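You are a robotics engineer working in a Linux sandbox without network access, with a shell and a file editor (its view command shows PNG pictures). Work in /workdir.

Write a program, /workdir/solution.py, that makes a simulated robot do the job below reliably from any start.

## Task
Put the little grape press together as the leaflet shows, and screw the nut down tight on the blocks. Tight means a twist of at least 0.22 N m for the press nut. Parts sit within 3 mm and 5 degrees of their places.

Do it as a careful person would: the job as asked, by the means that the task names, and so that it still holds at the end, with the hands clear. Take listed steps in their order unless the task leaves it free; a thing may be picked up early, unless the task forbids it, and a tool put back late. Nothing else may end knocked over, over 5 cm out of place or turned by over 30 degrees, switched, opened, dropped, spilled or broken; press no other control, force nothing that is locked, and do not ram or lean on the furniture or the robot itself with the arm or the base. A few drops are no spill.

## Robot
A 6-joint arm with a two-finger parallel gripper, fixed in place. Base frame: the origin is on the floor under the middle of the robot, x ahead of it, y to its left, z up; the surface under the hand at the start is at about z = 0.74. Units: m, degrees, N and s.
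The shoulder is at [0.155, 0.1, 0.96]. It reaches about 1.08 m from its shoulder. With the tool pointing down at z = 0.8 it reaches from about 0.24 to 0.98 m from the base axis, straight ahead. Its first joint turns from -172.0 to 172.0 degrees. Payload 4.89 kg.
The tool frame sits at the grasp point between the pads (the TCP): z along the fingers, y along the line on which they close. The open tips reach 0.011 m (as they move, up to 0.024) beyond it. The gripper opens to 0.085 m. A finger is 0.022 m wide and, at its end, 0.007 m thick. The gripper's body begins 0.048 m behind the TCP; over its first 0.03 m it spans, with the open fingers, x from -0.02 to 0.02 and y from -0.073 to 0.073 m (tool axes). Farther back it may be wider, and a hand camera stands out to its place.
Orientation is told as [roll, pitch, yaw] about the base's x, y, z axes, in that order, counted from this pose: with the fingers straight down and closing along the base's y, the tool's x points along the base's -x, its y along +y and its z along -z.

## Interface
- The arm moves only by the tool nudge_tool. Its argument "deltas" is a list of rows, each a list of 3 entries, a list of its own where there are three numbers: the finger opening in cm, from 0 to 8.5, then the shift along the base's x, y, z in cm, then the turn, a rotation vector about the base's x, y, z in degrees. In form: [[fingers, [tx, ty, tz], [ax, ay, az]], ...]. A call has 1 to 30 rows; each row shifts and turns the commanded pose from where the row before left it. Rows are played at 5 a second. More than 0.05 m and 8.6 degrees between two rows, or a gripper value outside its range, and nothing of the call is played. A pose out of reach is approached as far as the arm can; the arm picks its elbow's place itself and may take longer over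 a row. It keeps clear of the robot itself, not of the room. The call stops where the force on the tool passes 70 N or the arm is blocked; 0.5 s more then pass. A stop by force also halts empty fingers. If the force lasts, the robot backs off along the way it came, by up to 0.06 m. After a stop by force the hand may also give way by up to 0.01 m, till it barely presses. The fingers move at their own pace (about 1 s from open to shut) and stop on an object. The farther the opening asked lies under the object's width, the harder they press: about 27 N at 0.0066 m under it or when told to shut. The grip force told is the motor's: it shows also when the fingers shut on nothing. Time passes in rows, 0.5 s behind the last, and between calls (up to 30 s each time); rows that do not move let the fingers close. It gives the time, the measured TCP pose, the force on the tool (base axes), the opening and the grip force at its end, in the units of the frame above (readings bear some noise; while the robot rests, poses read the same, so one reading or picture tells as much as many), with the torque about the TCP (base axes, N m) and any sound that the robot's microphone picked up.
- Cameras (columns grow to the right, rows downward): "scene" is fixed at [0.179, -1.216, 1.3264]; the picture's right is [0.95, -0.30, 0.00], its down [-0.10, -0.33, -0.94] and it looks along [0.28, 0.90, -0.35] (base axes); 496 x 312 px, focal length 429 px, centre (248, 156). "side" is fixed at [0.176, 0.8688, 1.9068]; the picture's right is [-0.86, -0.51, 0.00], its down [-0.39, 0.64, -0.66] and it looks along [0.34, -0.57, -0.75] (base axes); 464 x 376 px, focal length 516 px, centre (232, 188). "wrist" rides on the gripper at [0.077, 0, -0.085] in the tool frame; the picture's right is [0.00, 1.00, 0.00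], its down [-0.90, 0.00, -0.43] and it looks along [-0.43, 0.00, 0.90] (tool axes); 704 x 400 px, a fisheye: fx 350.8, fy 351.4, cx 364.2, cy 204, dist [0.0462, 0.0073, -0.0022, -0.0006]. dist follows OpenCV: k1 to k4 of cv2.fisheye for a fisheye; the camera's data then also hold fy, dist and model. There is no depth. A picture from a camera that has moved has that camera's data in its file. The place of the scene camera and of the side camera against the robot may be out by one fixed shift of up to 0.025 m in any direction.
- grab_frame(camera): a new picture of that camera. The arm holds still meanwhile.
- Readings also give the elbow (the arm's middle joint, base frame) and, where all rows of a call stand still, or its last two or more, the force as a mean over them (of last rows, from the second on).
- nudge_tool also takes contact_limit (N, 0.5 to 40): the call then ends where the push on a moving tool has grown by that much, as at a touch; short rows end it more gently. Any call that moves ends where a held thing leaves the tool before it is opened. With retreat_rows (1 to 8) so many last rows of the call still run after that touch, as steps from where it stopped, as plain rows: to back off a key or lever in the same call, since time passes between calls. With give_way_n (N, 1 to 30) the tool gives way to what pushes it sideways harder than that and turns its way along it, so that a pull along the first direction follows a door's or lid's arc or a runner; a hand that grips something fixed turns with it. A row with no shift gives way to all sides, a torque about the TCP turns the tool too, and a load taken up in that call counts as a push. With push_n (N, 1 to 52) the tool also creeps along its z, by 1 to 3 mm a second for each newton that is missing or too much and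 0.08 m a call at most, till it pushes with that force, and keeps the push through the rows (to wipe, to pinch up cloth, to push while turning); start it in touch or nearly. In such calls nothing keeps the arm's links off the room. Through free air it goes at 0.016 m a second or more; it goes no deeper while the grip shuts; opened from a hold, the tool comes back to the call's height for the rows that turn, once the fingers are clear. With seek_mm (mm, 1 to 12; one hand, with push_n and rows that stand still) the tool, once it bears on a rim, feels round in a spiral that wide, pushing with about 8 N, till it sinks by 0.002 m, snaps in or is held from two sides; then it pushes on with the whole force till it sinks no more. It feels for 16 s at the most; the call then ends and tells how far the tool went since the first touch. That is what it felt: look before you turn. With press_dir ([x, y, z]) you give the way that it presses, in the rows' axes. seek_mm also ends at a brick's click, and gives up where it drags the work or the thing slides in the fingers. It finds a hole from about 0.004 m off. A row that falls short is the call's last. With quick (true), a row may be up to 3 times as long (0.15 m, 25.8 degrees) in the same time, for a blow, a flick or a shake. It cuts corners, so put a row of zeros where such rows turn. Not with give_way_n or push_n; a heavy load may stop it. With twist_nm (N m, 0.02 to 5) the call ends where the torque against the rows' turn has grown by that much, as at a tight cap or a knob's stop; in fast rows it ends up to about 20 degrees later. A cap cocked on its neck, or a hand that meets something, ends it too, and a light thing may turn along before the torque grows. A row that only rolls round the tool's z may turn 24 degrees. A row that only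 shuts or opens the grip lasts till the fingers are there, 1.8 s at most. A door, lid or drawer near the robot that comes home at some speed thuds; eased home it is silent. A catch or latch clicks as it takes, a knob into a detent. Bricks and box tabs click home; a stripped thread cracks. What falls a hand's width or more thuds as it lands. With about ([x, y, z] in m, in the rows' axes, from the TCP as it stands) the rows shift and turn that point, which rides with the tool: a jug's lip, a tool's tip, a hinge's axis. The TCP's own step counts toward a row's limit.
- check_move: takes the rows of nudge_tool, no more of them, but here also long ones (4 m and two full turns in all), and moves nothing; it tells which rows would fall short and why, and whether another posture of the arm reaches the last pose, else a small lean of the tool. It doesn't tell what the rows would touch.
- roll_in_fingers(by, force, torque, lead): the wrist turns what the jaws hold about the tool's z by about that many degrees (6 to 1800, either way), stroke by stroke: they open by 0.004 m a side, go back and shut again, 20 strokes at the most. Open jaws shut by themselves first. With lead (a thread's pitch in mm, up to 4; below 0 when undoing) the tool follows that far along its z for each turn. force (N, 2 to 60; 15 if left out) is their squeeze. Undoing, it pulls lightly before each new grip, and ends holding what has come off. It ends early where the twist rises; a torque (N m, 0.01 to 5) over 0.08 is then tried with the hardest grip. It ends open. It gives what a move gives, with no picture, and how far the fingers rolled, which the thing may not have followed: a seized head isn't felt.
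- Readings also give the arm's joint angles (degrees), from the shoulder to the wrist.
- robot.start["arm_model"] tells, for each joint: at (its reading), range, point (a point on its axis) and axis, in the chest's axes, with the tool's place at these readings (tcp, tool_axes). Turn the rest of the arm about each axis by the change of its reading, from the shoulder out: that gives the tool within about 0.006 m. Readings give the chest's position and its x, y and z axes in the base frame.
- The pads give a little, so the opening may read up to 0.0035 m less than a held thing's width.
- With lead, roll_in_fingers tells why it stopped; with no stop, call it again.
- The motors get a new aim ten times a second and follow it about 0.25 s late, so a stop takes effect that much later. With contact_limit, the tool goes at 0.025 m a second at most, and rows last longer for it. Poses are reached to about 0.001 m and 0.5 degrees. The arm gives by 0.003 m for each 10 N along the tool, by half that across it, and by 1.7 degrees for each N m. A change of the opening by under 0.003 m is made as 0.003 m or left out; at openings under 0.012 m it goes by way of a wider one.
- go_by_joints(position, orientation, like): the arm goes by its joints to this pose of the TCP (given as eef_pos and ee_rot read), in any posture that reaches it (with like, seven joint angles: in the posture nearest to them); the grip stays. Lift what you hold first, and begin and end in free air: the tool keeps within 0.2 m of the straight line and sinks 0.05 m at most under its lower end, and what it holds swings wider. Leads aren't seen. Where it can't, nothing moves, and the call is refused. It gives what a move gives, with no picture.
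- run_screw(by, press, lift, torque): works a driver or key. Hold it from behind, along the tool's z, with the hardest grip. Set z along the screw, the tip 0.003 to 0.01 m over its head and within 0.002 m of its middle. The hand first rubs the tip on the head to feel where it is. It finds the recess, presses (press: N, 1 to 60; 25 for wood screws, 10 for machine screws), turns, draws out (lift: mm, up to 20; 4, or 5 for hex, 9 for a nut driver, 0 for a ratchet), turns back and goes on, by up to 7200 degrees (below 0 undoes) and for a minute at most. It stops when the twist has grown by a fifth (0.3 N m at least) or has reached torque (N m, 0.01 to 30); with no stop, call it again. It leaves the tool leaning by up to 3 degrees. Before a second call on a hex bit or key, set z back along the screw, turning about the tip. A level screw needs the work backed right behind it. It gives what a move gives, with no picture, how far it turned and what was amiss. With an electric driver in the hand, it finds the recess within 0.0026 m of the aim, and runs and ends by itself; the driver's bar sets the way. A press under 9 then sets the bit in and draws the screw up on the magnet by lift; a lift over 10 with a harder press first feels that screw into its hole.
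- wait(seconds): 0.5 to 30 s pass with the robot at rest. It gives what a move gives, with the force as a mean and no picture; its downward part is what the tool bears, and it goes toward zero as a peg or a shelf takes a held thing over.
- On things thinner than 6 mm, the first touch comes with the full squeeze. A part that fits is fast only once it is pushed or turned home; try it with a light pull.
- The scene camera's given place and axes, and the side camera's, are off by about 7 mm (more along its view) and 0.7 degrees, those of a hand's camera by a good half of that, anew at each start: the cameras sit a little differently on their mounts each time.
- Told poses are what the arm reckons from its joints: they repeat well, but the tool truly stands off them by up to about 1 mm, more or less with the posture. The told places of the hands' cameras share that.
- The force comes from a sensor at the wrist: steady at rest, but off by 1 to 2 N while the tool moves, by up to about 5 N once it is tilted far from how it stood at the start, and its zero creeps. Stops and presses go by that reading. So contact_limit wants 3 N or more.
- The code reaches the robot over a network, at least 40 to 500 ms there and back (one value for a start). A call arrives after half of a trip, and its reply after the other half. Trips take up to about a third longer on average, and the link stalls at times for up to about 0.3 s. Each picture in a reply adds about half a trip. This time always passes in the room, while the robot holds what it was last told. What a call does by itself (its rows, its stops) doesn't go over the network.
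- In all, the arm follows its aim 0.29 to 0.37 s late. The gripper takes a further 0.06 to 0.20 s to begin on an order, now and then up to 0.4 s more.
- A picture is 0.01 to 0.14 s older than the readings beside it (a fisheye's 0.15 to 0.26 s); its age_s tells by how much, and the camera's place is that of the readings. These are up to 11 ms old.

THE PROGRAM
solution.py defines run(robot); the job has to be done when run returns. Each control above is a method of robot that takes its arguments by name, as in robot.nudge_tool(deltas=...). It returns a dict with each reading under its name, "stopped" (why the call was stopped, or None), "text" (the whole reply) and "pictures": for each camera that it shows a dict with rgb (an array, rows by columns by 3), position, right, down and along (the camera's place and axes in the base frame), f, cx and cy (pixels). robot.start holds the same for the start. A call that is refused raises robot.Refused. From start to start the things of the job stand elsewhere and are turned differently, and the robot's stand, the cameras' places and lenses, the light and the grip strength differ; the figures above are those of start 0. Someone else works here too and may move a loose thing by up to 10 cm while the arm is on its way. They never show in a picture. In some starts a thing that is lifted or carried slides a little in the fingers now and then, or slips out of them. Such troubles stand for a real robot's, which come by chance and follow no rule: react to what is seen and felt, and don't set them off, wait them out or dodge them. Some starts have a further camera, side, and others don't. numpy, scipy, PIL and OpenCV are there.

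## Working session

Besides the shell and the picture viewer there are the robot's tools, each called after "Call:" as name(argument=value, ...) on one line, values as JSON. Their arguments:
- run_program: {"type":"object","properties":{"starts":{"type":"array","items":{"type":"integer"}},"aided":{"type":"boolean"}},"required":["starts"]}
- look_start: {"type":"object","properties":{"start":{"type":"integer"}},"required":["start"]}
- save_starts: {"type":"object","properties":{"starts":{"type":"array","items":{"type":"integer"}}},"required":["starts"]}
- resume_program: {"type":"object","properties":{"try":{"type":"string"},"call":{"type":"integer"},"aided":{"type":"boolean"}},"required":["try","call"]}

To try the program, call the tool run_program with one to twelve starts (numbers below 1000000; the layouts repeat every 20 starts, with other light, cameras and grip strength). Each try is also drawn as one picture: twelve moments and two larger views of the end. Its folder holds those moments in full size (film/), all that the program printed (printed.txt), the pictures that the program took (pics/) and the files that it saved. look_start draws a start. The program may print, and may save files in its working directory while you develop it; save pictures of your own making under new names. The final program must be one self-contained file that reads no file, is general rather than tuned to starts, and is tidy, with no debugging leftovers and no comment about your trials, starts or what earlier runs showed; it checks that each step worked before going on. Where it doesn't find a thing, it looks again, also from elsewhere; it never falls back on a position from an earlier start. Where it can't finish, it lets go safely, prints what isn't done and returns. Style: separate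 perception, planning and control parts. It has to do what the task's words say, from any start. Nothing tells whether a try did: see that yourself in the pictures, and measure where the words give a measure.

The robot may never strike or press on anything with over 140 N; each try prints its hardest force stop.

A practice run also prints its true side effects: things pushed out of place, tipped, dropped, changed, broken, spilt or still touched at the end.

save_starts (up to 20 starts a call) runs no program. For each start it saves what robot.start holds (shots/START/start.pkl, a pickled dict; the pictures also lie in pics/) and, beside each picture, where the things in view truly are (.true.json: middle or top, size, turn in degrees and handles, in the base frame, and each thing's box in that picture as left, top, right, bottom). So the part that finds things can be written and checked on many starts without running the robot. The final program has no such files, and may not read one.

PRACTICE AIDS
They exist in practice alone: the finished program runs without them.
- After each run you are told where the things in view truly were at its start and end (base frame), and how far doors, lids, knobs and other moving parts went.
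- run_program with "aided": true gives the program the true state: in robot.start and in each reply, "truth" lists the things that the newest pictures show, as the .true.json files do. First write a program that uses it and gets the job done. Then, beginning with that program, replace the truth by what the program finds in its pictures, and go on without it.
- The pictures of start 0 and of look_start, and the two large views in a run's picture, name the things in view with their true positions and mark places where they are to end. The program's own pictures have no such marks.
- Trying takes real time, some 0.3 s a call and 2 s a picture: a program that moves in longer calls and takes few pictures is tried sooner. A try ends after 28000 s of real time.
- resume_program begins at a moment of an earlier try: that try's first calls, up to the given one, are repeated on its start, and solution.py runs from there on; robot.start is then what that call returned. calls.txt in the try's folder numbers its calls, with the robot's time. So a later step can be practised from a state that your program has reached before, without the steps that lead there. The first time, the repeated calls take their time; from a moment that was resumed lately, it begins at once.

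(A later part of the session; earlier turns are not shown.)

```bash
cd /workdir && cat src/g_task.py
```

```text
class Lookout:
    """Takes the camera round, and keeps what is known of the bench up to date."""

    NEAR = 0.18  # how far from a spot things are sought when looking round it

    def __init__(self, arm, bench):
        self.arm, self.bench, self.kinematics = arm, bench, arm.kinematics
        self.vain_searches = 0

    def _views(self, poses, floor, most=None):
        views = []
        for pose in poses:
            if len(views) != most and self.arm.planner.posture(pose) is not None:
                with contextlib.suppress(NoWay):
                    self.arm.travel(pose, WIDEST, floor)
                    views.append(self.arm.look())
        return views

    def _sweep(self, wider=0):
        """Views from high above, over the table on both sides of the press."""
        middle = self.kinematics.polar(self.bench.press.middle)[1]
        stops = [(0.48, middle + side) for side in range(-48 - wider, 41 + wider, 22)]
        stops += [(0.72, middle + side) for side in range(38 + wider, -51 - wider, -17)]
        views = self._views((upright(*self.kinematics.around(radius, azimuth, self.bench.level + 0.41), azimuth)
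                             @ turn("y", 10) @ DOWN for radius, azimuth in stops), ALOFT)
        if not views:
            raise Trouble("the arm cannot take the camera over the table")
        return views

    def _circle(self, spot, floor):
        """Close views of a spot, from as many sides as the arm reaches."""
        azimuth = self.kinematics.polar(spot)[1]
        sides = ((0, 0), (0, 45), (-80, 25), (80, 25), (150, 25), (45, 45), (0, 25), (-45, 45))
        poses = (looking_at(spot, 0.32, azimuth + heading, slant) for heading, slant in sides)
        hand = hand_skin(WIDEST, coarse=True)
        return self._views((pose for pose in poses if self.bench.clearance(apply(pose, hand)) > 0.025), floor, 5)

    def _find_press(self):
        """Look where the fixed cameras show something red; failing that, all round."""
        base, level, pictures = self.kinematics.base, TABLE_GUESS + 0.05, self.arm.robot.start["pictures"]
        spots = [reddest_spot(View(pictures[name], Optics()), base, level) for name in pictures if name != "wrist"]
        for spot in spots + [self.kinematics.around(0.65, azimuth, level) for azimuth in (0, 45, 90, -45, -90)]:
            for distance in (0.48, 0.52):
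                if spot is not None:
                    spot, azimuth = np.array([*spot[:2], TABLE_GUESS]), self.kinematics.polar(spot)[1]
                    poses = [looking_at(spot, distance, azimuth, slant) for slant in (10, 20, 32)]
                    for view in self._views(poses, ALOFT, 1):
                        learn_grey([view], spot)
                        if press := find_press(view, spot):
                            return press
                        spot = reddest_spot(view, base, level)
        raise Trouble("the press is not to be seen")

    def _list_parts(self, views):
        """Add the missing things that the views show standing as they were laid out."""
        bench = self.bench

        def seek(wanted):
            known = bench.things()
            matches = [match for shape in dict.fromkeys(wanted) for match in find_outlines(
                views, Thing(shape, shift(0, 0, bench.level)), bench.press.middle, 0.72, 2 * len(wanted) + 3, known)]
            return pick_distinct(matches, wanted, known)

        for rack in seek([FULL_RACK]) if bench.rack is None else ():
            rack = measure(best_views(views, rack.middle, 0.1, 3), rack, [], freedom(4, 4, 0.5, yaw=4))[0]
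            bench.rack = Thing(RACK, rack.pose)
            bench.loose += [Thing(STAVE, rack.pose @ place) for place in RACK_PLACES]
        for shapes in ((HOOP,), (NUT,), (BLOCK, BOARD)):
            bench.loose += seek([shape for shape in bench.missing() if shape in shapes])

    def survey(self):
        """Find the press, learn how the camera sits on the hand, and find everything else."""
        bench = self.bench
        bench.press = self._find_press()
        centre = bench.press.pose[:3, 3]
        views = self._sweep()
        learn_grey(views, centre)
        bench.leaflet = find_leaflet(views, centre, self.kinematics.polar(centre)[1])
        close = self._circle(centre + (0, 0, PRESS_RING), HIGH)
        press, support = calibrate(close, views, bench.press) if len(close) > 2 else (None, 0.0)
        note("calibrated", len(close), support, press.pose[:3, 3], yaw_of(press.pose), untwist(self.arm.optics.offset))
        if support < 0.65:
            bench.press, self.arm.optics.offset = None, np.eye(4)
            raise Trouble("the press could not be measured")
        bench.press = press
        self._list_parts(views + close)
        bench.mark_ground()
        note("surveyed", bench.leaflet is not None, [shape.name for shape in bench.missing()])
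        if bench.missing():
            self.search()

    def _guesses(self, shape, spot):
        """The places near a spot into which a part of that shape may have fallen."""
        bench = self.bench
        guesses = [bench.goal(place) for place in bench.next_places() if place.shape is shape]
        if shape is STAVE and bench.rack:
            guesses += [Thing(STAVE, bench.rack.pose @ row @ shift(mm(x)))
                        for row in RACK_PLACES[3:6] for x in range(-78, 79, 13)]
        return [guess for guess in guesses if np.linalg.norm((guess.middle - spot)[:2]) < self.NEAR
                and not any(overlap(guess, part) for part in bench.loose)]

    def _locate_missing(self, views, spot):
        """Add the missing parts that the views show. Fainter matches are tried once searches have been in vain."""
        for shape in dict.fromkeys(self.bench.missing()):
            while shape in self.bench.missing():
                part, sure = locate(views, shape, self.bench.things(), spot, self.NEAR, self._guesses(shape, spot))
                note("    locate", shape.name, sure, part and err(part.pose))
                if sure < max(0.6 - 0.04 * self.vain_searches, 0.48):
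                    break
                self.bench.adopt(part)

    def _check(self, views, parts):
        """Measure anew those parts that lie open to the views, and give up any that are gone; tells if some were.

        Fitted parts are not given up where the hoop cages them, or while several others are astray and may hide them.
        """
        bench, gone = self.bench, False
        steady = len(bench.missing()) > 1
        caged = (BOARD, BLOCK, STAVE) if any(part.shape is HOOP for part in bench.fitted) else ()
        for part in parts:
            others = bench.things(part)
            if best_views(views, part.middle, 0.03, 1) and not self.arm.planner.covered(part, others, mm(10, 25)):
                seen, sure = recognise(views, part, others, 2.0)
                note("    check", part.shape.name, sure, err(inverse(part.pose) @ seen.pose))
                if sure > 0.5 and part.shape not in caged:
                    part.pose = seen.pose
                    bench.adopt(part)
                elif sure < 0.35 and not (part in bench.fitted and (steady or part.shape in caged)):
                    bench.forget(part)
                    gone = True
        return gone

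    def look_round(self, spot):
        """Look at a spot from several sides, find what is missing there, and check on what should be there."""
        bench, spot = self.bench, np.array([*spot[:2], self.bench.level])
        tall = any(base and base.distance([spot + (0, 0, mm(30))])[0] < mm(40) for base in (bench.press, bench.rack))
        views = self._circle(spot + (0, 0, PRESS_RING if tall else mm(20)), HIGH)
        if len(views) < 2:
            return
        near = [part for part in bench.loose + bench.fitted if np.linalg.norm((part.middle - spot)[:2]) < self.NEAR]
        for base in (base for base in (bench.press, bench.rack) if base and base.distance([spot])[0] < self.NEAR):
            riders = bench.riders(base)
            if (pose := refind(views, base, riders, bench.things(base, *riders))) is not None:
                bench.relocate(base, pose)
            elif base is bench.press:
                near = [thing for thing in near if thing not in riders]
        self._locate_missing(views, spot)
        if self._check(views, near):
            self._locate_missing(views, spot)

    def search(self):
        """Look over the whole table for the missing parts, and closely wherever one might be."""
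        bench = self.bench
        views = self._sweep(wider=20)
        self._list_parts(views)
        matches = [match for shape in dict.fromkeys(bench.missing()) for lie in LIES[shape] for match in find_outlines(
            views, Thing(shape, raised(resting(shape, lie), bench.level)), bench.press.middle, 0.72, 3, bench.things())]
        spots = [thing.middle for thing, score in sorted(matches, key=lambda match: -match[1])
                 if score > 0.4 and bench.inland(thing.middle) > -0.2][:4]
        visited = []
        for spot in spots + [base.middle for base in (bench.press, bench.rack) if base]:
            if bench.missing() and all(np.linalg.norm((spot - other)[:2]) > 0.08 for other in visited):
                self.look_round(spot)
                visited.append(spot)
        self.vain_searches = self.vain_searches + 1 if bench.missing() else 0


class Fitter:
    """Picks parts up and puts them in their places."""

    def __init__(self, arm, bench):
        self.arm, self.bench, self.planner = arm, bench, arm.planner

    def _confirm(self, part, slack):
        seen, sure = recognise([self.arm.look()], part, self.bench.things(part), slack)
        note("  confirm", part.shape.name, sure, err(inverse(part.pose) @ seen.pose))
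        if sure < 0.45:
            self.bench.forget(part)
            raise Trouble(f"the {part.shape.name} is not where it was", part.middle)
        part.pose = seen.pose

    def pick(self, part, same, grip, askew):
        """Take a part up; gives False if it turns out to stand so that another grip has to be chosen."""
        arm, name, reach = self.arm, part.shape.name, grip.askew(askew)
        part.pose = part.pose @ same
        arm.travel(raised(part.pose @ reach, HOVER), grip.approach)
        self._confirm(part, 3.0)
        tool = part.pose @ reach
        if self.planner.pick_cost(part, tool, grip) == np.inf:
            return False
        arm.feel(raised(tool, HOVER - mm(10)), tool, contact_limit=8)
        if gap(tool, arm.tool)[0] > mm(3):
            raise Trouble(f"the fingers met something on their way to the {name}", part.middle)
        self._confirm(part, 1.5)
        tips = shift(0, 0, tip_reach(grip.width))
        offset = untwist(inverse(arm.tool @ tips) @ part.pose @ reach @ tips)
        if np.abs(offset[:3]).max() > mm(4.5):
            raise Trouble(f"the {name} is not between the fingers", part.middle)
        arm.set_fingers(0.0)
        note("  shut", arm.opening, arm.reading["grasp_force"], err(twist(offset)))
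        if not -mm(4) < arm.opening - grip.width < mm(2.5 + abs(askew) / 5):  # it may tip only once it is lifted
            arm.set_fingers(grip.approach)
            raise Trouble(f"the fingers did not close on the {name} as they should", part.middle)
        self.bench.forget(part)
        arm.grip = grip
        arm.held = Thing(part.shape, tips @ twist(offset * (1, 0, 1, 0, 1, 0)) @ inverse(grip.tool @ tips))
        out = self.planner.way_out(part) @ arm.aim
        if not arm.feel(raised(arm.aim, mm(4)), raised(out, mm(4)), raised(out, mm(25)), contact_limit=10):
            self.let_go()
            raise Trouble(f"the {name} is caught", part.middle)
        if askew:
            self._see_hold(arm.look(), 1.0, 0.05)
        return True

    def _see_hold(self, view, slack, trust):
        """Measure how the held part lies in the fingers; gives it as it stands in the room."""
        arm, shape = self.arm, self.arm.held.shape
        part = Thing(shape, view.tool @ arm.held.pose)
        part, support = measure_hold(view, part, self.bench.things(), arm.grip.width, slack, trust)
        note("  hold", support, err(inverse(view.tool @ shift(0, 0, tip_reach(arm.grip.width))) @ part.pose @ arm.grip.tool @ shift(0, 0, tip_reach(arm.grip.width))))
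        if support < 0.3:
            arm.set_fingers(0.0)
            raise Trouble(f"the {shape.name} cannot be made out between the fingers", part.middle)
        arm.held = Thing(shape, inverse(view.tool) @ part.pose)
        return part

    def _sight(self, place, slack, trust):
        """Measure the held part and the base of its place in one picture."""
        bench, view = self.bench, self.arm.look()
        part = self._see_hold(view, slack, trust)
        if base := bench.base_of(place):
            seen, support = measure([view], base, bench.things(base) + [part], freedom(1, 1, 0.7, yaw=0.7))
            note("    base", support, err(inverse(base.pose) @ seen.pose), "off", err(inverse(seen.pose @ place.pose) @ part.pose))
            if support < 0.45:
                raise Trouble(f"the {base.shape.name} is not where it was", base.middle)
            bench.relocate(base, seen.pose)

    def _tool_at(self, place, height, aside=0.0):
        return raised(self.bench.goal(place).pose @ shift(0, aside), height) @ inverse(self.arm.held.pose)

    def _lower(self, place):
        """Lower the held part till it bears; tells whether it sits.

        On a rim it feels for the way in: by sliding where it is held firmly, and by dabbing to either side where not.
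        """
        arm, goal, firm = self.arm, self.bench.goal(place), purchase(self.arm.held, self.arm.grip.width) > FIRM
        for aside in mm(0, 2, -2, 4, -4):
            over, under = (self._tool_at(place, height, aside) for height in (place.entry + mm(4), -place.play - mm(3)))
            arm.feel(over, under, pace=mm(2.5), contact_limit=5)
            note("  touch", err(inverse(goal.pose) @ arm.carried.pose), arm.reading["wrist_force"])
            on_rim = place.base and arm.carried.middle[2] > goal.middle[2] + place.play + arm.grip.short
            if on_rim and firm:
                arm.seek()
                note("  seek", err(inverse(goal.pose) @ arm.carried.pose), arm.reading["stopped"])
            if self.bench.sits(arm.carried, place, place.doubt + arm.grip.short):
                return True
            if firm or not on_rim or not arm.feel(over, contact_limit=10):
                break
        return False

    def put(self, place):
        """Line the held part up by sight, lower it, and let go once it sits."""
        arm, name, tool_at = self.arm, place.shape.name, functools.partial(self._tool_at, place)
        above, close = place.entry + mm(25), place.entry + mm(5)
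        arm.travel(tool_at(above, place.aside))
        for slack in (1.0, 2.0):
            self._sight(place, slack, 0.02)
            if self.planner.place_cost(tool_at(0.0), arm.grip, least=-mm(1), leeway=4.0) == np.inf:
                raise Trouble(f"the {name} has slid in the fingers and needs a new grip", arm.carried.middle)
            if arm.feel(tool_at(above, place.aside), tool_at(close), contact_limit=8):
                self._sight(place, 0.3, 0.22 if place.shape is STAVE else 0.06)  # a stave's foot is in shadow by now
                if self._lower(place):
                    return self._leave(self.bench.goal(place))
            out = max(tool_at(close)[2, 3] - arm.aim[2, 3], 0.0) + mm(5)
            arm.feel(raised(arm.aim, out), tool_at(above, place.aside), contact_limit=15)
        raise Trouble(f"the {name} does not go into its place", arm.carried.middle)

    def let_go(self):
        self.arm.held = None
        self.arm.set_fingers(self.arm.grip.release)

    def _leave(self, part):
        """Let go of a part that sits, and see from above that it stays."""
        self.let_go()
        self.bench.adopt(part)
        self.arm.rise(mm(40))
        seen, sure = recognise([self.arm.look()], part, self.bench.things(part), 1.5)
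        note("  left", sure, err(inverse(part.pose) @ seen.pose))
        if sure < 0.45 or np.linalg.norm(seen.middle - part.middle) > (mm(7) if part.shape is NUT else mm(3)):
            raise Trouble(f"the {part.shape.name} may not have stayed in its place", part.middle)

    def shove(self, start, end):
        """Push gently along the table with shut fingers."""
        arm = self.arm
        arm.set_fingers(0.0)
        arm.travel(raised(start, HOVER))
        if arm.feel(raised(start, HOVER - mm(10)), start, contact_limit=6):
            arm.feel(blend(start, end, 0.02), end, contact_limit=5)
            arm.feel(shift(*mm(8) * unit((start - end)[:3, 3])) @ arm.aim)

    def set_aside(self):
        """Put the held part down somewhere safe; if no place will do, lower it where it is till it bears."""
        arm = self.arm
        for place in self.planner.set_down(arm.held, arm.grip):
            try:
                arm.rise()
                return self.put(place)
            except Trouble:
                if not arm.held:
                    raise
        arm.feel(raised(arm.aim, self.bench.level - arm.carried.middle[2]), contact_limit=5)
        self.let_go()


class NutDriver:
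    """Screws the nut down by its hub in strokes of half a turn, clockwise from above, and tightens it by feel."""

    PITCH = mm(1.75)
    TIGHT, SNUG = 0.5, 0.12  # N m; tight is over twice what the job asks, to allow for the sensor and for settling
    OPEN = mm(42)
    MOST_STROKES = 24

    def __init__(self, arm, bench):
        self.arm, self.bench = arm, bench

    def _tool(self, nut, height):
        """The pose that far above the grip on the hub, turned so that the wrist has room for a stroke."""
        middle = self.arm.kinematics.polar(nut.middle)[1] + 30
        heading = middle + wrap(yaw_of(nut.pose) - middle, 180)
        return upright(*self.bench.press.pose[:2, 3], nut.pose[2, 3] + height, heading) @ GRIPS[NUT][0].tool

    def _measure(self, nut):
        """Hover over the nut and see how it stands; gives how far it still is above the blocks."""
        arm, bench = self.arm, self.bench
        arm.move(self._tool(nut, mm(33)))
        view = arm.look()
        press, support = measure([view], bench.press, bench.things(bench.press), freedom(0.7, 0.7, 0.1))
        if support > 0.5:
            bench.relocate(bench.press, press.pose)
        seen, sure = measure_nut(view, nut, bench.press, bench.things(nut))
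        note("  nut", support, sure, err(inverse(nut.pose) @ seen.pose), (seen.pose[2, 3] - bench.level) * 1e3)
        if sure < 0.5:
            raise Trouble("the nut is not on the spindle as it should be", nut.middle)
        nut.pose = seen.pose
        return nut.pose[2, 3] - bench.level - STACK_TOP

    def _take(self, nut):
        arm, tool = self.arm, self._tool(nut, 0.0)
        arm.feel(self._tool(nut, mm(30)), tool, contact_limit=8)
        if gap(tool, arm.tool)[0] > mm(3):
            raise Trouble("the fingers met something on their way to the nut", nut.middle)
        arm.set_fingers(0.0)
        if abs(arm.opening - 2 * NUT_HUB) > mm(3):
            arm.set_fingers(self.OPEN)
            raise Trouble("the fingers did not close on the nut as they should", nut.middle)

    def _left(self, nut):
        """How many degrees the stroke can still go."""
        return wrap(lean_and_heading(self.arm.tool)[1] - self.arm.kinematics.polar(nut.middle)[1]) + 115

    def _stroke(self, nut):
        """Turn briskly, pressing lightly, while the nut runs free, and by small steps once it bears.

        Gives the twist that is felt at the end. Where the fingers slip on the hub, they come up against the handle.
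        """
        arm = self.arm
        self._take(nut)
        before, rest = self._left(nut), arm.reading["torque"][2]
        for step in range(60):
            arm.roll(-4.0)
            felt = arm.reading["torque"][2] - rest
            note("    turn", self._left(nut), felt, arm.opening, arm.reading["wrist_force"], arm.reading["stopped"])
            if step == 0 and felt < self.SNUG:
                arm.roll(-self._left(nut), push_n=4, twist_nm=self.SNUG)
                note("    run", self._left(nut), arm.reading["torque"][2] - rest, arm.reading["wrist_force"], arm.reading["stopped"])
            if felt >= self.TIGHT or self._left(nut) < 3:
                break
        turned = before - self._left(nut)
        nut.pose = raised(nut.pose @ turn("z", -turned), -self.PITCH * turned / 360)
        arm.set_fingers(self.OPEN)
        arm.move(raised(arm.aim, mm(33)))
        return felt

    def screw_down(self):
        nut, felt = next(part for part in self.bench.fitted if part.shape is NUT), 0.0
        self.arm.travel(self._tool(nut, mm(45)), self.OPEN)
        for _ in range(self.MOST_STROKES):
            height = self._measure(nut)
            if felt < self.TIGHT:
                felt = self._stroke(nut)
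            elif height < mm(2.5):
                return
            else:
                raise Trouble("the nut binds before it reaches the blocks", nut.middle)
        raise Trouble("the nut does not go down", nut.middle)


class Assembly:
    """Works through the leaflet, always from what is known of the bench, and looks again after any trouble."""

    PATIENCE = 14  # rounds in a row without a further part being fitted

    def __init__(self, robot):
        self.bench = Bench()
        self.planner = Planner(Kinematics(robot.start), self.bench)
        self.arm = Arm(robot, self.planner)
        self.lookout, self.fitter = Lookout(self.arm, self.bench), Fitter(self.arm, self.bench)
        self.driver = NutDriver(self.arm, self.bench)
        self.tight = False

    def _free(self, shape):
        """No part of this shape can be gripped: push one into the open, or else take a new look at them."""
        parts = self.bench.spares(shape)
        for part in parts:
            if stroke := self.planner.shove(part):
                note("shove", err(stroke[0]), err(stroke[1]))
                self.fitter.shove(*stroke)
                self.bench.forget(part)
                raise Trouble(f"a {shape.name} had to be pushed into the open", self.arm.tool[:3, 3])
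        for part in parts[:2]:
            self.bench.forget(part)
        raise Trouble(f"no {shape.name} can be taken to its place", parts[0].middle if parts else None)

    def _fit_next(self, places):
        shape = places[0].shape
        transfer = self.planner.next_transfer(places)
        if transfer is None:
            return self._free(shape)
        note("plan", shape.name, transfer.place.base and transfer.place.base.name, transfer.askew, err(transfer.grip.tips), err(transfer.place.pose))
        self.planner.setbacks[transfer.grip] += 1
        if self.fitter.pick(transfer.part, transfer.same, transfer.grip, transfer.askew):
            self.fitter.put(transfer.place)
            self.planner.setbacks.clear()
            if shape is STAVE and self.bench.next_places()[0].shape is HOOP:
                self.lookout.look_round(self.bench.press.middle)

    def _advance(self):
        if self.bench.press is None:
            self.lookout.survey()
        elif places := self.bench.next_places():
            self._fit_next(places)
        else:
            self.driver.screw_down()
            self.tight = True
            self.lookout.look_round(self.bench.press.middle)

    def _recover(self, trouble):
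        if self.arm.held:
            self.fitter.set_aside()
        self.arm.rise(mm(40))
        if self.bench.press is not None:
            if trouble.spot is not None:
                self.lookout.look_round(trouble.spot)
            if self.bench.missing():
                self.lookout.search()

    @property
    def done(self):
        return self.tight and not self.bench.next_places()

    def work(self):
        trouble, most, rounds = None, 0, 0
        while not self.done and rounds < self.PATIENCE:
            try:
                if trouble:
                    self._recover(trouble)
                trouble = None
                self._advance()
            except Trouble as latest:
                print(f"Trouble: {latest}.")
                note("TROUBLE", latest, latest.spot)
                trouble = latest
            rounds = 0 if len(self.bench.fitted) > most else rounds + 1
            most = max(most, len(self.bench.fitted))

    def finish(self):
        """Leave nothing in the hand, take it clear, and tell how the job stands."""
        with contextlib.suppress(Trouble):
            if self.arm.held:
                self.fitter.set_aside()
        self.arm.rise(mm(40))
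        left = collections.Counter(PARTS) - collections.Counter(part.shape for part in self.bench.fitted)
        undone = [f"{count} x {shape.name} not fitted" for shape, count in left.items()]
        undone += [] if self.tight else ["the nut is not screwed tight"]
        print("Not done: " + "; ".join(undone) + "." if undone else "The press is together and its nut is tight.")


def run(robot):
    assembly = Assembly(robot)
    try:
        assembly.work()
    except robot.Refused as refusal:
        print(f"The robot refused a call: {refusal}")
    finally:
        assembly.finish()
```

```bash
cd /workdir && cat src/a_geometry.py src/b_models.py
```

```text
"""Assemble the little grape press as its leaflet shows and screw the nut down.

The file has five parts: geometry, models of the parts, perception, planning and control.
Lengths are in metres and angles in degrees unless a name says otherwise.
"""
import collections
import contextlib
import functools
import itertools

import cv2
import numpy as np
from scipy import ndimage
from scipy.spatial.transform import Rotation

MM = 0.001


# ======================================================================================
# Geometry
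# ======================================================================================

def shift(x=0.0, y=0.0, z=0.0):
    pose = np.eye(4)
    pose[:3, 3] = x, y, z
    return pose


def turn(axis, degrees):
    pose = np.eye(4)
    pose[:3, :3] = Rotation.from_euler(axis, degrees, degrees=True).as_matrix()
    return pose


def upright(x, y, z, yaw=0.0):
    return shift(x, y, z) @ turn("z", yaw)


def raised(pose, height):
    return shift(0, 0, height) @ pose


def twist(vectors):
    """The pose for three shifts and a rotation vector in radians; or the poses for many of them."""
    vectors = np.asarray(vectors, float)
    poses = np.tile(np.eye(4), (*vectors.shape[:-1], 1, 1))
    poses[..., :3, :3], poses[..., :3, 3] = Rotation.from_rotvec(vectors[..., 3:]).as_matrix(), vectors[..., :3]
    return poses


def untwist(pose):
    return np.concatenate([pose[:3, 3], Rotation.from_matrix(pose[:3, :3]).as_rotvec()])


def inverse(pose):
    result = np.eye(4)
    result[:3, :3] = pose[:3, :3].T
    result[:3, 3] = -pose[:3, :3].T @ pose[:3, 3]
    return result


def blend(first, second, fraction):
    return first @ twist(fraction * untwist(inverse(first) @ second))


def apply(pose, points):
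    return np.asarray(points, float) @ pose[:3, :3].T + pose[:3, 3]


def apply_each(poses, points):
    """The points under each of many poses."""
    return points @ poses[:, :3, :3].transpose(0, 2, 1) + poses[:, None, :3, 3]


def about(point, pose):
    """The same turn, made about a point."""
    return shift(*point) @ pose @ shift(*-np.asarray(point))


def unit(vectors):
    return vectors / (np.linalg.norm(vectors, axis=-1, keepdims=True) + 1e-12)


def wrap(degrees, period=360.0):
    return (degrees + period / 2) % period - period / 2


def yaw_of(pose):
    return float(np.degrees(np.arctan2(pose[1, 0], pose[0, 0])))


def tilt_of(pose):
    return float(np.degrees(np.arccos(np.clip(pose[2, 2], -1, 1))))


def gap(first, second):
    """Distance and angle between two poses."""
    difference = untwist(inverse(first) @ second)
    return float(np.linalg.norm(difference[:3])), float(np.degrees(np.linalg.norm(difference[3:])))


class Solid:
    """A box in its own frame, which may be turned down to a cylinder and bored along its z."""

    def __init__(self, low, high, colour, frame=None, outer=None, inner=None):
        self.low, self.high = np.array(low, float), np.array(high, float)
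        self.colour, self.outer, self.inner = colour, outer, inner
        self.frame = np.eye(4) if frame is None else frame
        self.into = inverse(self.frame)

    @staticmethod
    def _within_radius(eye, rays, radius):
        a = rays[:, 0] ** 2 + rays[:, 1] ** 2 + 1e-15
        b = rays[:, :2] @ eye[:2]
        square = b * b - a * (eye[:2] @ eye[:2] - radius * radius)
        root = np.sqrt(np.maximum(square, 0))
        return np.where(square > 0, (-b - root) / a, np.inf), np.where(square > 0, (-b + root) / a, -np.inf)

    def hit(self, eye, rays, grow=0.0):
        """How far each ray from the eye goes till it enters the solid (inf if it misses)."""
        eye, rays = apply(self.into, eye), rays @ self.into[:3, :3].T
        slope = 1.0 / np.where(np.abs(rays) < 1e-12, 1e-12, rays)
        first, second = (self.low - grow - eye) * slope, (self.high + grow - eye) * slope
        enter, leave = np.minimum(first, second).max(1), np.maximum(first, second).min(1)
        if self.outer:
            near, far = self._within_radius(eye, rays, self.outer + grow)
            enter, leave = np.maximum(enter, near), np.minimum(leave, far)
        if self.inner:
            near, far = self._within_radius(eye, rays, self.inner - grow)
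            enter = np.where((enter > near) & (enter < far), far, enter)
        return np.where((enter < leave) & (enter > 0), enter, np.inf)

    def distance(self, points):
        """Signed distance of points from the solid (a lower bound near rounded corners)."""
        points = apply(self.into, points)
        beyond = np.maximum(self.low - points, points - self.high)
        if self.outer:
            radius = np.hypot(points[:, 0], points[:, 1])
            radial = np.maximum(radius - self.outer, (self.inner or -1.0) - radius)
            beyond = np.stack([np.maximum(radial, beyond[:, :2].max(1)), beyond[:, 2]], 1)
        return np.linalg.norm(np.maximum(beyond, 0), axis=1) + np.minimum(beyond.max(1), 0)

    def skin(self, spacing):
        """Points on and just under the surface, about that far apart."""
        counts = np.ceil((self.high - self.low) / spacing).astype(int) + 1
        axes = map(np.linspace, self.low, self.high, counts)
        points = np.stack(np.meshgrid(*axes), -1).reshape(-1, 3)
        if self.outer:
            radius = np.hypot(points[:, 0], points[:, 1]) + 1e-9
            wanted = np.clip(radius, self.inner or 0.0, self.outer)
            points[:, :2] *= (wanted / radius)[:, None]
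            points = points[np.abs(wanted - radius) < spacing]
        points = apply(self.frame, points)
        return points[self.distance(points) > -0.5 * spacing]


class Shape:
    """A rigid thing: solids that hide and collide, sockets in them, and points along the edges that pictures show."""

    SPACING = 2.0 * MM

    def __init__(self, name):
        self.name = name
        self.solids, self.sockets, self.balls = [], [], []
        self.points, self.tangents = np.zeros((0, 3)), np.zeros((0, 3))

    def box(self, low, high, colour, frame=None):
        self.solids.append(Solid(low, high, colour, frame))

    def tube(self, outer, bottom, top, colour, inner=None, frame=None):
        self.solids.append(Solid((-outer, -outer, bottom), (outer, outer, top), colour, frame, outer, inner))

    def _add(self, points, tangents, frame):
        frame = np.eye(4) if frame is None else frame
        self.points = np.vstack([self.points, apply(frame, points)])
        self.tangents = np.vstack([self.tangents, tangents @ frame[:3, :3].T])

    def line(self, start, end, frame=None, count=None):
        start, end = np.array(start, float), np.array(end, float)
        length = np.linalg.norm(end - start)
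        count = count or max(1, int(round(length / self.SPACING - 1.03)))
        along = ((np.arange(count) + 1) / (count + 1))[:, None]
        self._add(start + along * (end - start), np.tile((end - start) / length, (count, 1)), frame)

    def loop(self, corners, frame=None, count=None):
        for start, end in zip(corners, list(corners[1:]) + [corners[0]]):
            self.line(start, end, frame, count)

    def rectangle(self, half_x, half_y, z, frame=None, count=None):
        self.loop([(x * half_x, y * half_y, z) for x, y in ((-1, -1), (1, -1), (1, 1), (-1, 1))], frame, count)

    def arc(self, radius, z, count, start=0.0, end=360.0):
        angle = np.radians(start + (np.arange(count) + 0.5) / count * (end - start))
        cos, sin = np.cos(angle), np.sin(angle)
        self._add(np.stack([radius * cos, radius * sin, np.full(count, z)], 1),
                  np.stack([-sin, cos, np.zeros(count)], 1), None)

    def include(self, other, frame, edges=True):
        self.solids += [Solid(solid.low, solid.high, solid.colour, frame @ solid.frame, solid.outer, solid.inner)
                        for solid in other.solids]
        if edges:
            self._add(other.points, other.tangents, frame)

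    def edges(self, eye):
        """Edge points and their directions, with the outlines of balls as seen from the eye."""
        points, tangents = [self.points], [self.tangents]
        angle = np.linspace(0, 2 * np.pi, 16, endpoint=False)[:, None]
        for centre, radius in self.balls:
            sight = unit(centre - eye)
            across = unit(np.cross(sight, (1.0, 0.013, 0.0)))
            spokes = np.cos(angle) * across + np.sin(angle) * np.cross(sight, across)
            points.append(centre + radius * spokes)
            tangents.append(np.cross(sight, spokes))
        return np.vstack(points), np.vstack(tangents)

    @functools.lru_cache(maxsize=None)
    def skin(self, spacing, colour=None):
        return np.vstack([solid.skin(spacing) for solid in self.solids if colour in (None, solid.colour)])

    def distance(self, points):
        return np.min([solid.distance(points) for solid in self.solids], axis=0)

    @functools.lru_cache(maxsize=None)
    def layer(self, low, high, count):
        """So many points, spread at random, whose signed distance from the shape lies between two bounds."""
        middle, radius = self.ball
        points = middle + (radius + high) * np.random.default_rng(0).uniform(-1, 1, (60000, 3))
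        distance = self.distance(points)
        return points[(low < distance) & (distance < high)][:count]

    def ball(self):
        """The middle and the radius of a ball round the whole shape."""
        corners = np.vstack([apply(solid.frame, list(itertools.product(*zip(solid.low, solid.high))))
                             for solid in self.solids])
        middle = (corners.min(0) + corners.max(0)) / 2
        return middle, float(np.linalg.norm(corners - middle, axis=1).max())

    @property
    def colour(self):
        return self.solids[0].colour


class Thing:
    """A shape at a pose."""

    def __init__(self, shape, pose):
        self.shape, self.pose = shape, np.array(pose)

    @property
    def middle(self):
        return apply(self.pose, self.shape.ball[0])

    def distance(self, points):
        return self.shape.distance(apply(inverse(self.pose), points))

    def depth(self, points):
        """How deep points lie in the thing. Unlike the distance, this counts its sockets as open."""
        local = apply(inverse(self.pose), points)
        return np.min([-self.shape.distance(local)] + [socket.distance(local) for socket in self.shape.sockets], axis=0)

    def skin(self, spacing):
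        return apply(self.pose, self.shape.skin(spacing))


def cast(things, eye, rays, grow=0.0):
    """Follow rays into a set of things: the distance to the first hit and the colour met there."""
    depth, colour = np.full(len(rays), np.inf), np.zeros(len(rays), int)
    for thing in things:
        aside = np.linalg.norm(np.cross(rays, thing.middle - eye), axis=1)
        near = np.flatnonzero(aside < thing.shape.ball[1] + 2 * abs(grow))
        into = inverse(thing.pose)
        local_eye, local_rays = apply(into, eye), rays[near] @ into[:3, :3].T
        for solid in thing.shape.solids if len(near) else ():
            reach = solid.hit(local_eye, local_rays, grow)
            nearer = reach < depth[near]
            depth[near[nearer]], colour[near[nearer]] = reach[nearer], solid.colour
    return depth, colour


# ======================================================================================
# Models of the parts and of the hand, each in a frame at the middle of its underside
# ======================================================================================

WOOD, RED, STEEL, BLACK, PAPER = 1, 2, 3, 4, 5


def mm(*values):
    return np.array(values) * MM if len(values) > 1 else values[0] * MM


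NOTCH_INNER, NOTCH_OUTER, NOTCH_DEPTH = mm(17.5, 38.4, 3.0)
BAR_HALF_WIDTH, BAR_OFFSET = mm(9.0, 28.0)
BLOCK_HALF_LENGTH, BLOCK_HEIGHT, BOARD_HEIGHT = mm(43.0, 38.0, 36.0)
STAVE_HALF_WIDTH, STAVE_HALF_THICKNESS, STAVE_HEIGHT = mm(18.0, 5.0, 100.0)
HOOP_INNER, HOOP_OUTER, HOOP_BAND, HOOP_HEIGHT = mm(61.7, 79.0, 15.5, 26.0)
NUT_HUB, NUT_HEIGHT = mm(15.5, 36.0)
PRESS_FLOOR, PRESS_RING, STACK_TOP, SPINDLE_TOP = mm(45.0, 65.0, 145.0, 173.0)
SLOTS = [turn("z", 40 * k) @ shift(0, mm(65)) for k in range(9)]
RACK_FLOOR = mm(8.0)
RACK_PLACES = [shift(mm(52) * i, mm(45) * j, RACK_FLOOR) for i in (-1, 0, 1) for j in (-1, 0, 1)]


def notched_top(half_length, height):
    """The outline of a bar's top with its two notches, from one end to the other."""
    low = height - NOTCH_DEPTH
    half = [(-half_length, height), (-NOTCH_OUTER, height), (-NOTCH_OUTER, low), (-NOTCH_INNER, low),
            (-NOTCH_INNER, height)]
    return half + [(-x, z) for x, z in half[::-1]]


def add_bar(shape, outline, y, half_length, height, underside):
    """Add a notched bar that lies along x."""
    near, far = y - BAR_HALF_WIDTH, y + BAR_HALF_WIDTH
    for side in (near, far):
        shape.loop([(x, side, z) for x, z in outline])
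    for x, z in outline:
        shape.line((x, near, z), (x, far, z))
    shape.box((-half_length, near, underside), (half_length, far, height - NOTCH_DEPTH), WOOD)
    for start, end in ((-half_length, -NOTCH_OUTER), (-NOTCH_INNER, NOTCH_INNER), (NOTCH_OUTER, half_length)):
        shape.box((start, near, 0), (end, far, height), WOOD)


def make_block():
    shape = Shape("block")
    top = notched_top(BLOCK_HALF_LENGTH, BLOCK_HEIGHT)
    outline = top + [(x, BLOCK_HEIGHT - z) for x, z in top[::-1]]
    add_bar(shape, outline, 0.0, BLOCK_HALF_LENGTH, BLOCK_HEIGHT, NOTCH_DEPTH)
    return shape


def make_board():
    shape = Shape("half board")
    radius, flat, plate, half_length = mm(54.4, 7.6, 11.4, 40.0)
    outline = [(-half_length, plate)] + notched_top(half_length, BOARD_HEIGHT) + [(half_length, plate)]
    add_bar(shape, outline, BAR_OFFSET, half_length, BOARD_HEIGHT, 0.0)
    shape.solids.append(Solid((-radius, flat, 0), (radius, radius, plate), WOOD, outer=radius))
    corner, angle = np.sqrt(radius ** 2 - flat ** 2), np.degrees(np.arcsin(flat / radius))
    for z in (0.0, plate):
        shape.arc(radius, z, 70, angle, 180 - angle)
        shape.line((-corner, flat, z), (corner, flat, z))
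    for x in (-corner, corner):
        shape.line((x, flat, 0), (x, flat, plate))
    return shape


def make_stave():
    """Its edges are bevelled, and its foot is drawn in to stand clear in a slot. Short edges get many points."""
    shape = Shape("stave")
    x, y, taper = STAVE_HALF_WIDTH, STAVE_HALF_THICKNESS, mm(6)
    shape.box((-x, -y, taper), (x, y, STAVE_HEIGHT), WOOD)
    shape.box((mm(1) - x, mm(1) - y, 0), (x - mm(1), y - mm(1), taper), WOOD)
    shape.rectangle(x - mm(0.9), y - mm(0.1), STAVE_HEIGHT - mm(0.05), count=12)
    shape.rectangle(x - mm(0.6), y - mm(1), 0.0, count=12)
    for corner in itertools.product((mm(0.8) - x, x - mm(0.8)), (mm(0.1) - y, y - mm(0.1))):
        shape.line((*corner, taper), (*corner, STAVE_HEIGHT), count=10)
    return shape


def make_rack():
    shape = Shape("rack")
    shape.box(mm(-88, -62, 0), mm(88, 62, 8), WOOD)
    for row, side in itertools.product((-45, 0, 45), (-10, 10)):
        shape.box(mm(-85, row + side - 4, 0), mm(85, row + side + 4, 26), WOOD)
        shape.rectangle(*mm(85, 4, 26), shift(0, mm(row + side)))
    return shape


def make_full_rack():
    shape = Shape("rack of staves")
    shape.include(RACK, np.eye(4))
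    for place in RACK_PLACES:
        shape.include(STAVE, place)
    return shape


def make_hoop():
    shape = Shape("hoop")
    shape.tube(HOOP_OUTER, HOOP_BAND, HOOP_HEIGHT, WOOD, HOOP_INNER)
    shape.tube(HOOP_OUTER, 0.0, HOOP_BAND, BLACK, mm(75))
    for radius, z in itertools.product((HOOP_INNER, HOOP_OUTER), (HOOP_BAND, HOOP_HEIGHT)):
        shape.arc(radius, z, 120)
    for radius in (mm(75), HOOP_OUTER):
        shape.arc(radius, 0.0, 120)
    return shape


def make_nut():
    shape = Shape("nut")
    flange, thickness, bore, reach, level, rod, ball = mm(36.0, 6.0, 6.2, 48.0, 27.0, 4.0, 7.5)
    shape.tube(flange, 0.0, thickness, RED, bore)
    shape.tube(NUT_HUB, 0.0, NUT_HEIGHT, RED, bore)
    for side in (-90, 90):
        shape.tube(rod, 2 * bore, reach, RED, frame=shift(0, 0, level) @ turn("y", side))
    for radius, z, count in ((flange, 0.0, 60), (flange, thickness, 60), (NUT_HUB, thickness, 30),
                             (NUT_HUB, NUT_HEIGHT, 40), (bore, NUT_HEIGHT, 20)):
        shape.arc(radius, z, count)
    for x in (-reach, reach):
        shape.balls.append((np.array([x, 0, level]), ball))
        shape.tube(0.75 * ball, level - 0.65 * ball, level + 0.65 * ball, RED, frame=shift(x))
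    return shape


def make_handle():
    """The nut with no edges but those of its balls, which alone tell how it is turned."""
    shape = Shape("nut")
    shape.solids, shape.balls = NUT.solids, NUT.balls
    return shape


def make_press():
    shape = Shape("press")
    inner, outer, pan_inner, pan_outer, rim, base, rib, rib_top = mm(55.3, 80, 105, 109, 61, 30, 6.6, 53)
    shape.tube(pan_outer, base, PRESS_FLOOR, RED)
    shape.tube(pan_outer, base, rim, RED, pan_inner)
    shape.tube(outer, base, PRESS_RING, RED, inner)
    shape.box((-inner, -rib, base), (inner, rib, rib_top), RED)
    shape.box(mm(-18, -135, 36), mm(18, -105, 58), RED)
    shape.tube(mm(6), PRESS_FLOOR, SPINDLE_TOP, STEEL)
    for foot in (0, 120, 240):
        shape.tube(mm(16), 0.0, base, RED, frame=turn("z", foot) @ shift(0, mm(85)))
    for slot in SLOTS:
        shape.rectangle(*mm(18.4, 5.35), PRESS_RING, slot)
        shape.sockets.append(Solid(mm(-18.4, -5.35, 45), mm(18.4, 5.35, 70), RED, slot))
    for radius, z, count in ((inner, PRESS_RING, 100), (outer, PRESS_RING, 100), (inner, PRESS_FLOOR, 40)):
        shape.arc(radius, z, count)
    for radius in (pan_inner, pan_outer):
        shape.arc(radius, rim, 120, -78, 258)
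    for y in (-rib, rib):
        shape.line((mm(-53), y, rib_top), (mm(53), y, rib_top))
    return shape


def make_leaflet():
    """Its frame is at the middle of its lower edge, with y pointing to its back."""
    shape = Shape("leaflet")
    shape.box(mm(-218, 0, 0), mm(218, 12, 305), PAPER, turn("x", -27))
    return shape


BLOCK, BOARD, STAVE, RACK, HOOP = make_block(), make_board(), make_stave(), make_rack(), make_hoop()
FULL_RACK, NUT, PRESS, LEAFLET = make_full_rack(), make_nut(), make_press(), make_leaflet()
HANDLE = make_handle()

PARTS = [BOARD] * 2 + [BLOCK] * 4 + [STAVE] * 9 + [HOOP, NUT]

# Turns after which a part is the same.
SAME = {
    BOARD: [np.eye(4)],
    BLOCK: [np.eye(4)] + [about(BLOCK.ball[0], turn(axis, 180)) for axis in "zxy"],
    STAVE: [np.eye(4)] + [about(STAVE.ball[0], turn(axis, 180)) for axis in "zxy"],
    HOOP: [turn("z", angle) for angle in range(0, 360, 30)],
    NUT: [np.eye(4), turn("z", 180)],
}


def resting(shape, orientation):
    """The pose in which a shape, so turned, touches the level z = 0 with its middle over the origin."""
    x, y, _ = apply(orientation, shape.ball[0])
    return shift(-x, -y, -apply(orientation, shape.skin(mm(3)))[:, 2].min()) @ orientation


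# The ways in which a part is likeliest to lie after a fall.
LIES = {
    BOARD: [np.eye(4), turn("x", 180), turn("x", 115), turn("x", -125)],
    BLOCK: [np.eye(4), turn("x", 90), turn("y", 90)],
    STAVE: [np.eye(4), turn("x", 90), turn("y", 90)],
    HOOP: [np.eye(4), turn("x", 180)],
    NUT: [np.eye(4), turn("x", 124), turn("y", 60)],
}

# The ways in which a part is set down to be gripped anew: upright, half way there, or so that it settles upright.
STANDS = {
    BOARD: [np.eye(4), turn("x", 35), turn("x", -35)],
    BLOCK: [np.eye(4), turn("y", 90)],
    STAVE: [np.eye(4), turn("y", 90)],
    HOOP: [np.eye(4)],
    NUT: [np.eye(4)],
}

WIDEST = mm(85.0)
CAMERA_ON_TOOL = shift(0.077, 0, -0.0838) @ turn("y", -25.537) @ turn("z", 90)


def tip_reach(opening):
    """How far the finger tips stand out beyond the tool point; the fingers swing on links."""
    return mm(11 - 44) + np.sqrt(mm(57.5) ** 2 - (mm(37) - (WIDEST - min(opening, WIDEST)) / 2) ** 2)


@functools.lru_cache(maxsize=None)
def make_hand(millimetres):
    """The gripper and its camera in the tool frame, at an opening."""
    shape, half, tip = Shape("hand"), millimetres / 2, tip_reach(mm(millimetres)) / MM
    for fingers_side in (np.eye(4), turn("z", 180)):
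        shape.box(mm(-11, half, tip - 37.5), mm(11, half + 7.5, tip), BLACK, fingers_side)
        shape.box(mm(-8, half + 1, tip - 16), mm(8, half + 11, tip - 5), BLACK, fingers_side)
        shape.box(mm(-8.5, half + 1, tip - 37.5), mm(8.5, half + 13, tip - 16), BLACK, fingers_side)
        shape.box(mm(-14, half + 1, tip - 55), mm(14, min(half + 33, 73), tip - 35), BLACK, fingers_side)
    shape.box(mm(-20, -half / 2 - 52, -78), mm(20, half / 2 + 52, -40), BLACK)
    shape.box(mm(-24, -45, -105), mm(24, 45, -78), BLACK)
    shape.tube(mm(40), mm(-190), mm(-100), BLACK)
    shape.tube(mm(60), mm(-300), mm(-170), BLACK)
    shape.box(mm(-57, -20, -132), mm(-25, 20, -86), BLACK)
    shape.box(mm(38, -16, -135), mm(100, 16, -86), BLACK)
    return shape


def make_pads(opening):
    """The edges of the wide open fingers that stand out in every picture: light plates and dark rubber."""
    shape, half = Shape("pads"), opening / 2 / MM
    for side in (1, -1):
        rubber, plate, back = side * half, side * (half + 1.56), side * (half + 6.8)
        shape.line(mm(11, plate, -26.3), mm(11, plate, 10.5), count=16)
        shape.line(mm(11, back, -26.3), mm(11, back, -4), count=10)
        shape.line(mm(11, plate, -26.3), mm(11, back, -26.3), count=5)
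        shape.line(mm(-10.6, rubber, -20), mm(-10.6, rubber, 10.95), count=12)
        shape.line(mm(-9, rubber, 10.95), mm(9, rubber, 10.95), count=10)
    shape.tube(mm(40), mm(-190), mm(-150), BLACK)
    return shape


def hand_at(tool, opening):
    return Thing(make_hand(int(round(opening / MM))), tool)
```

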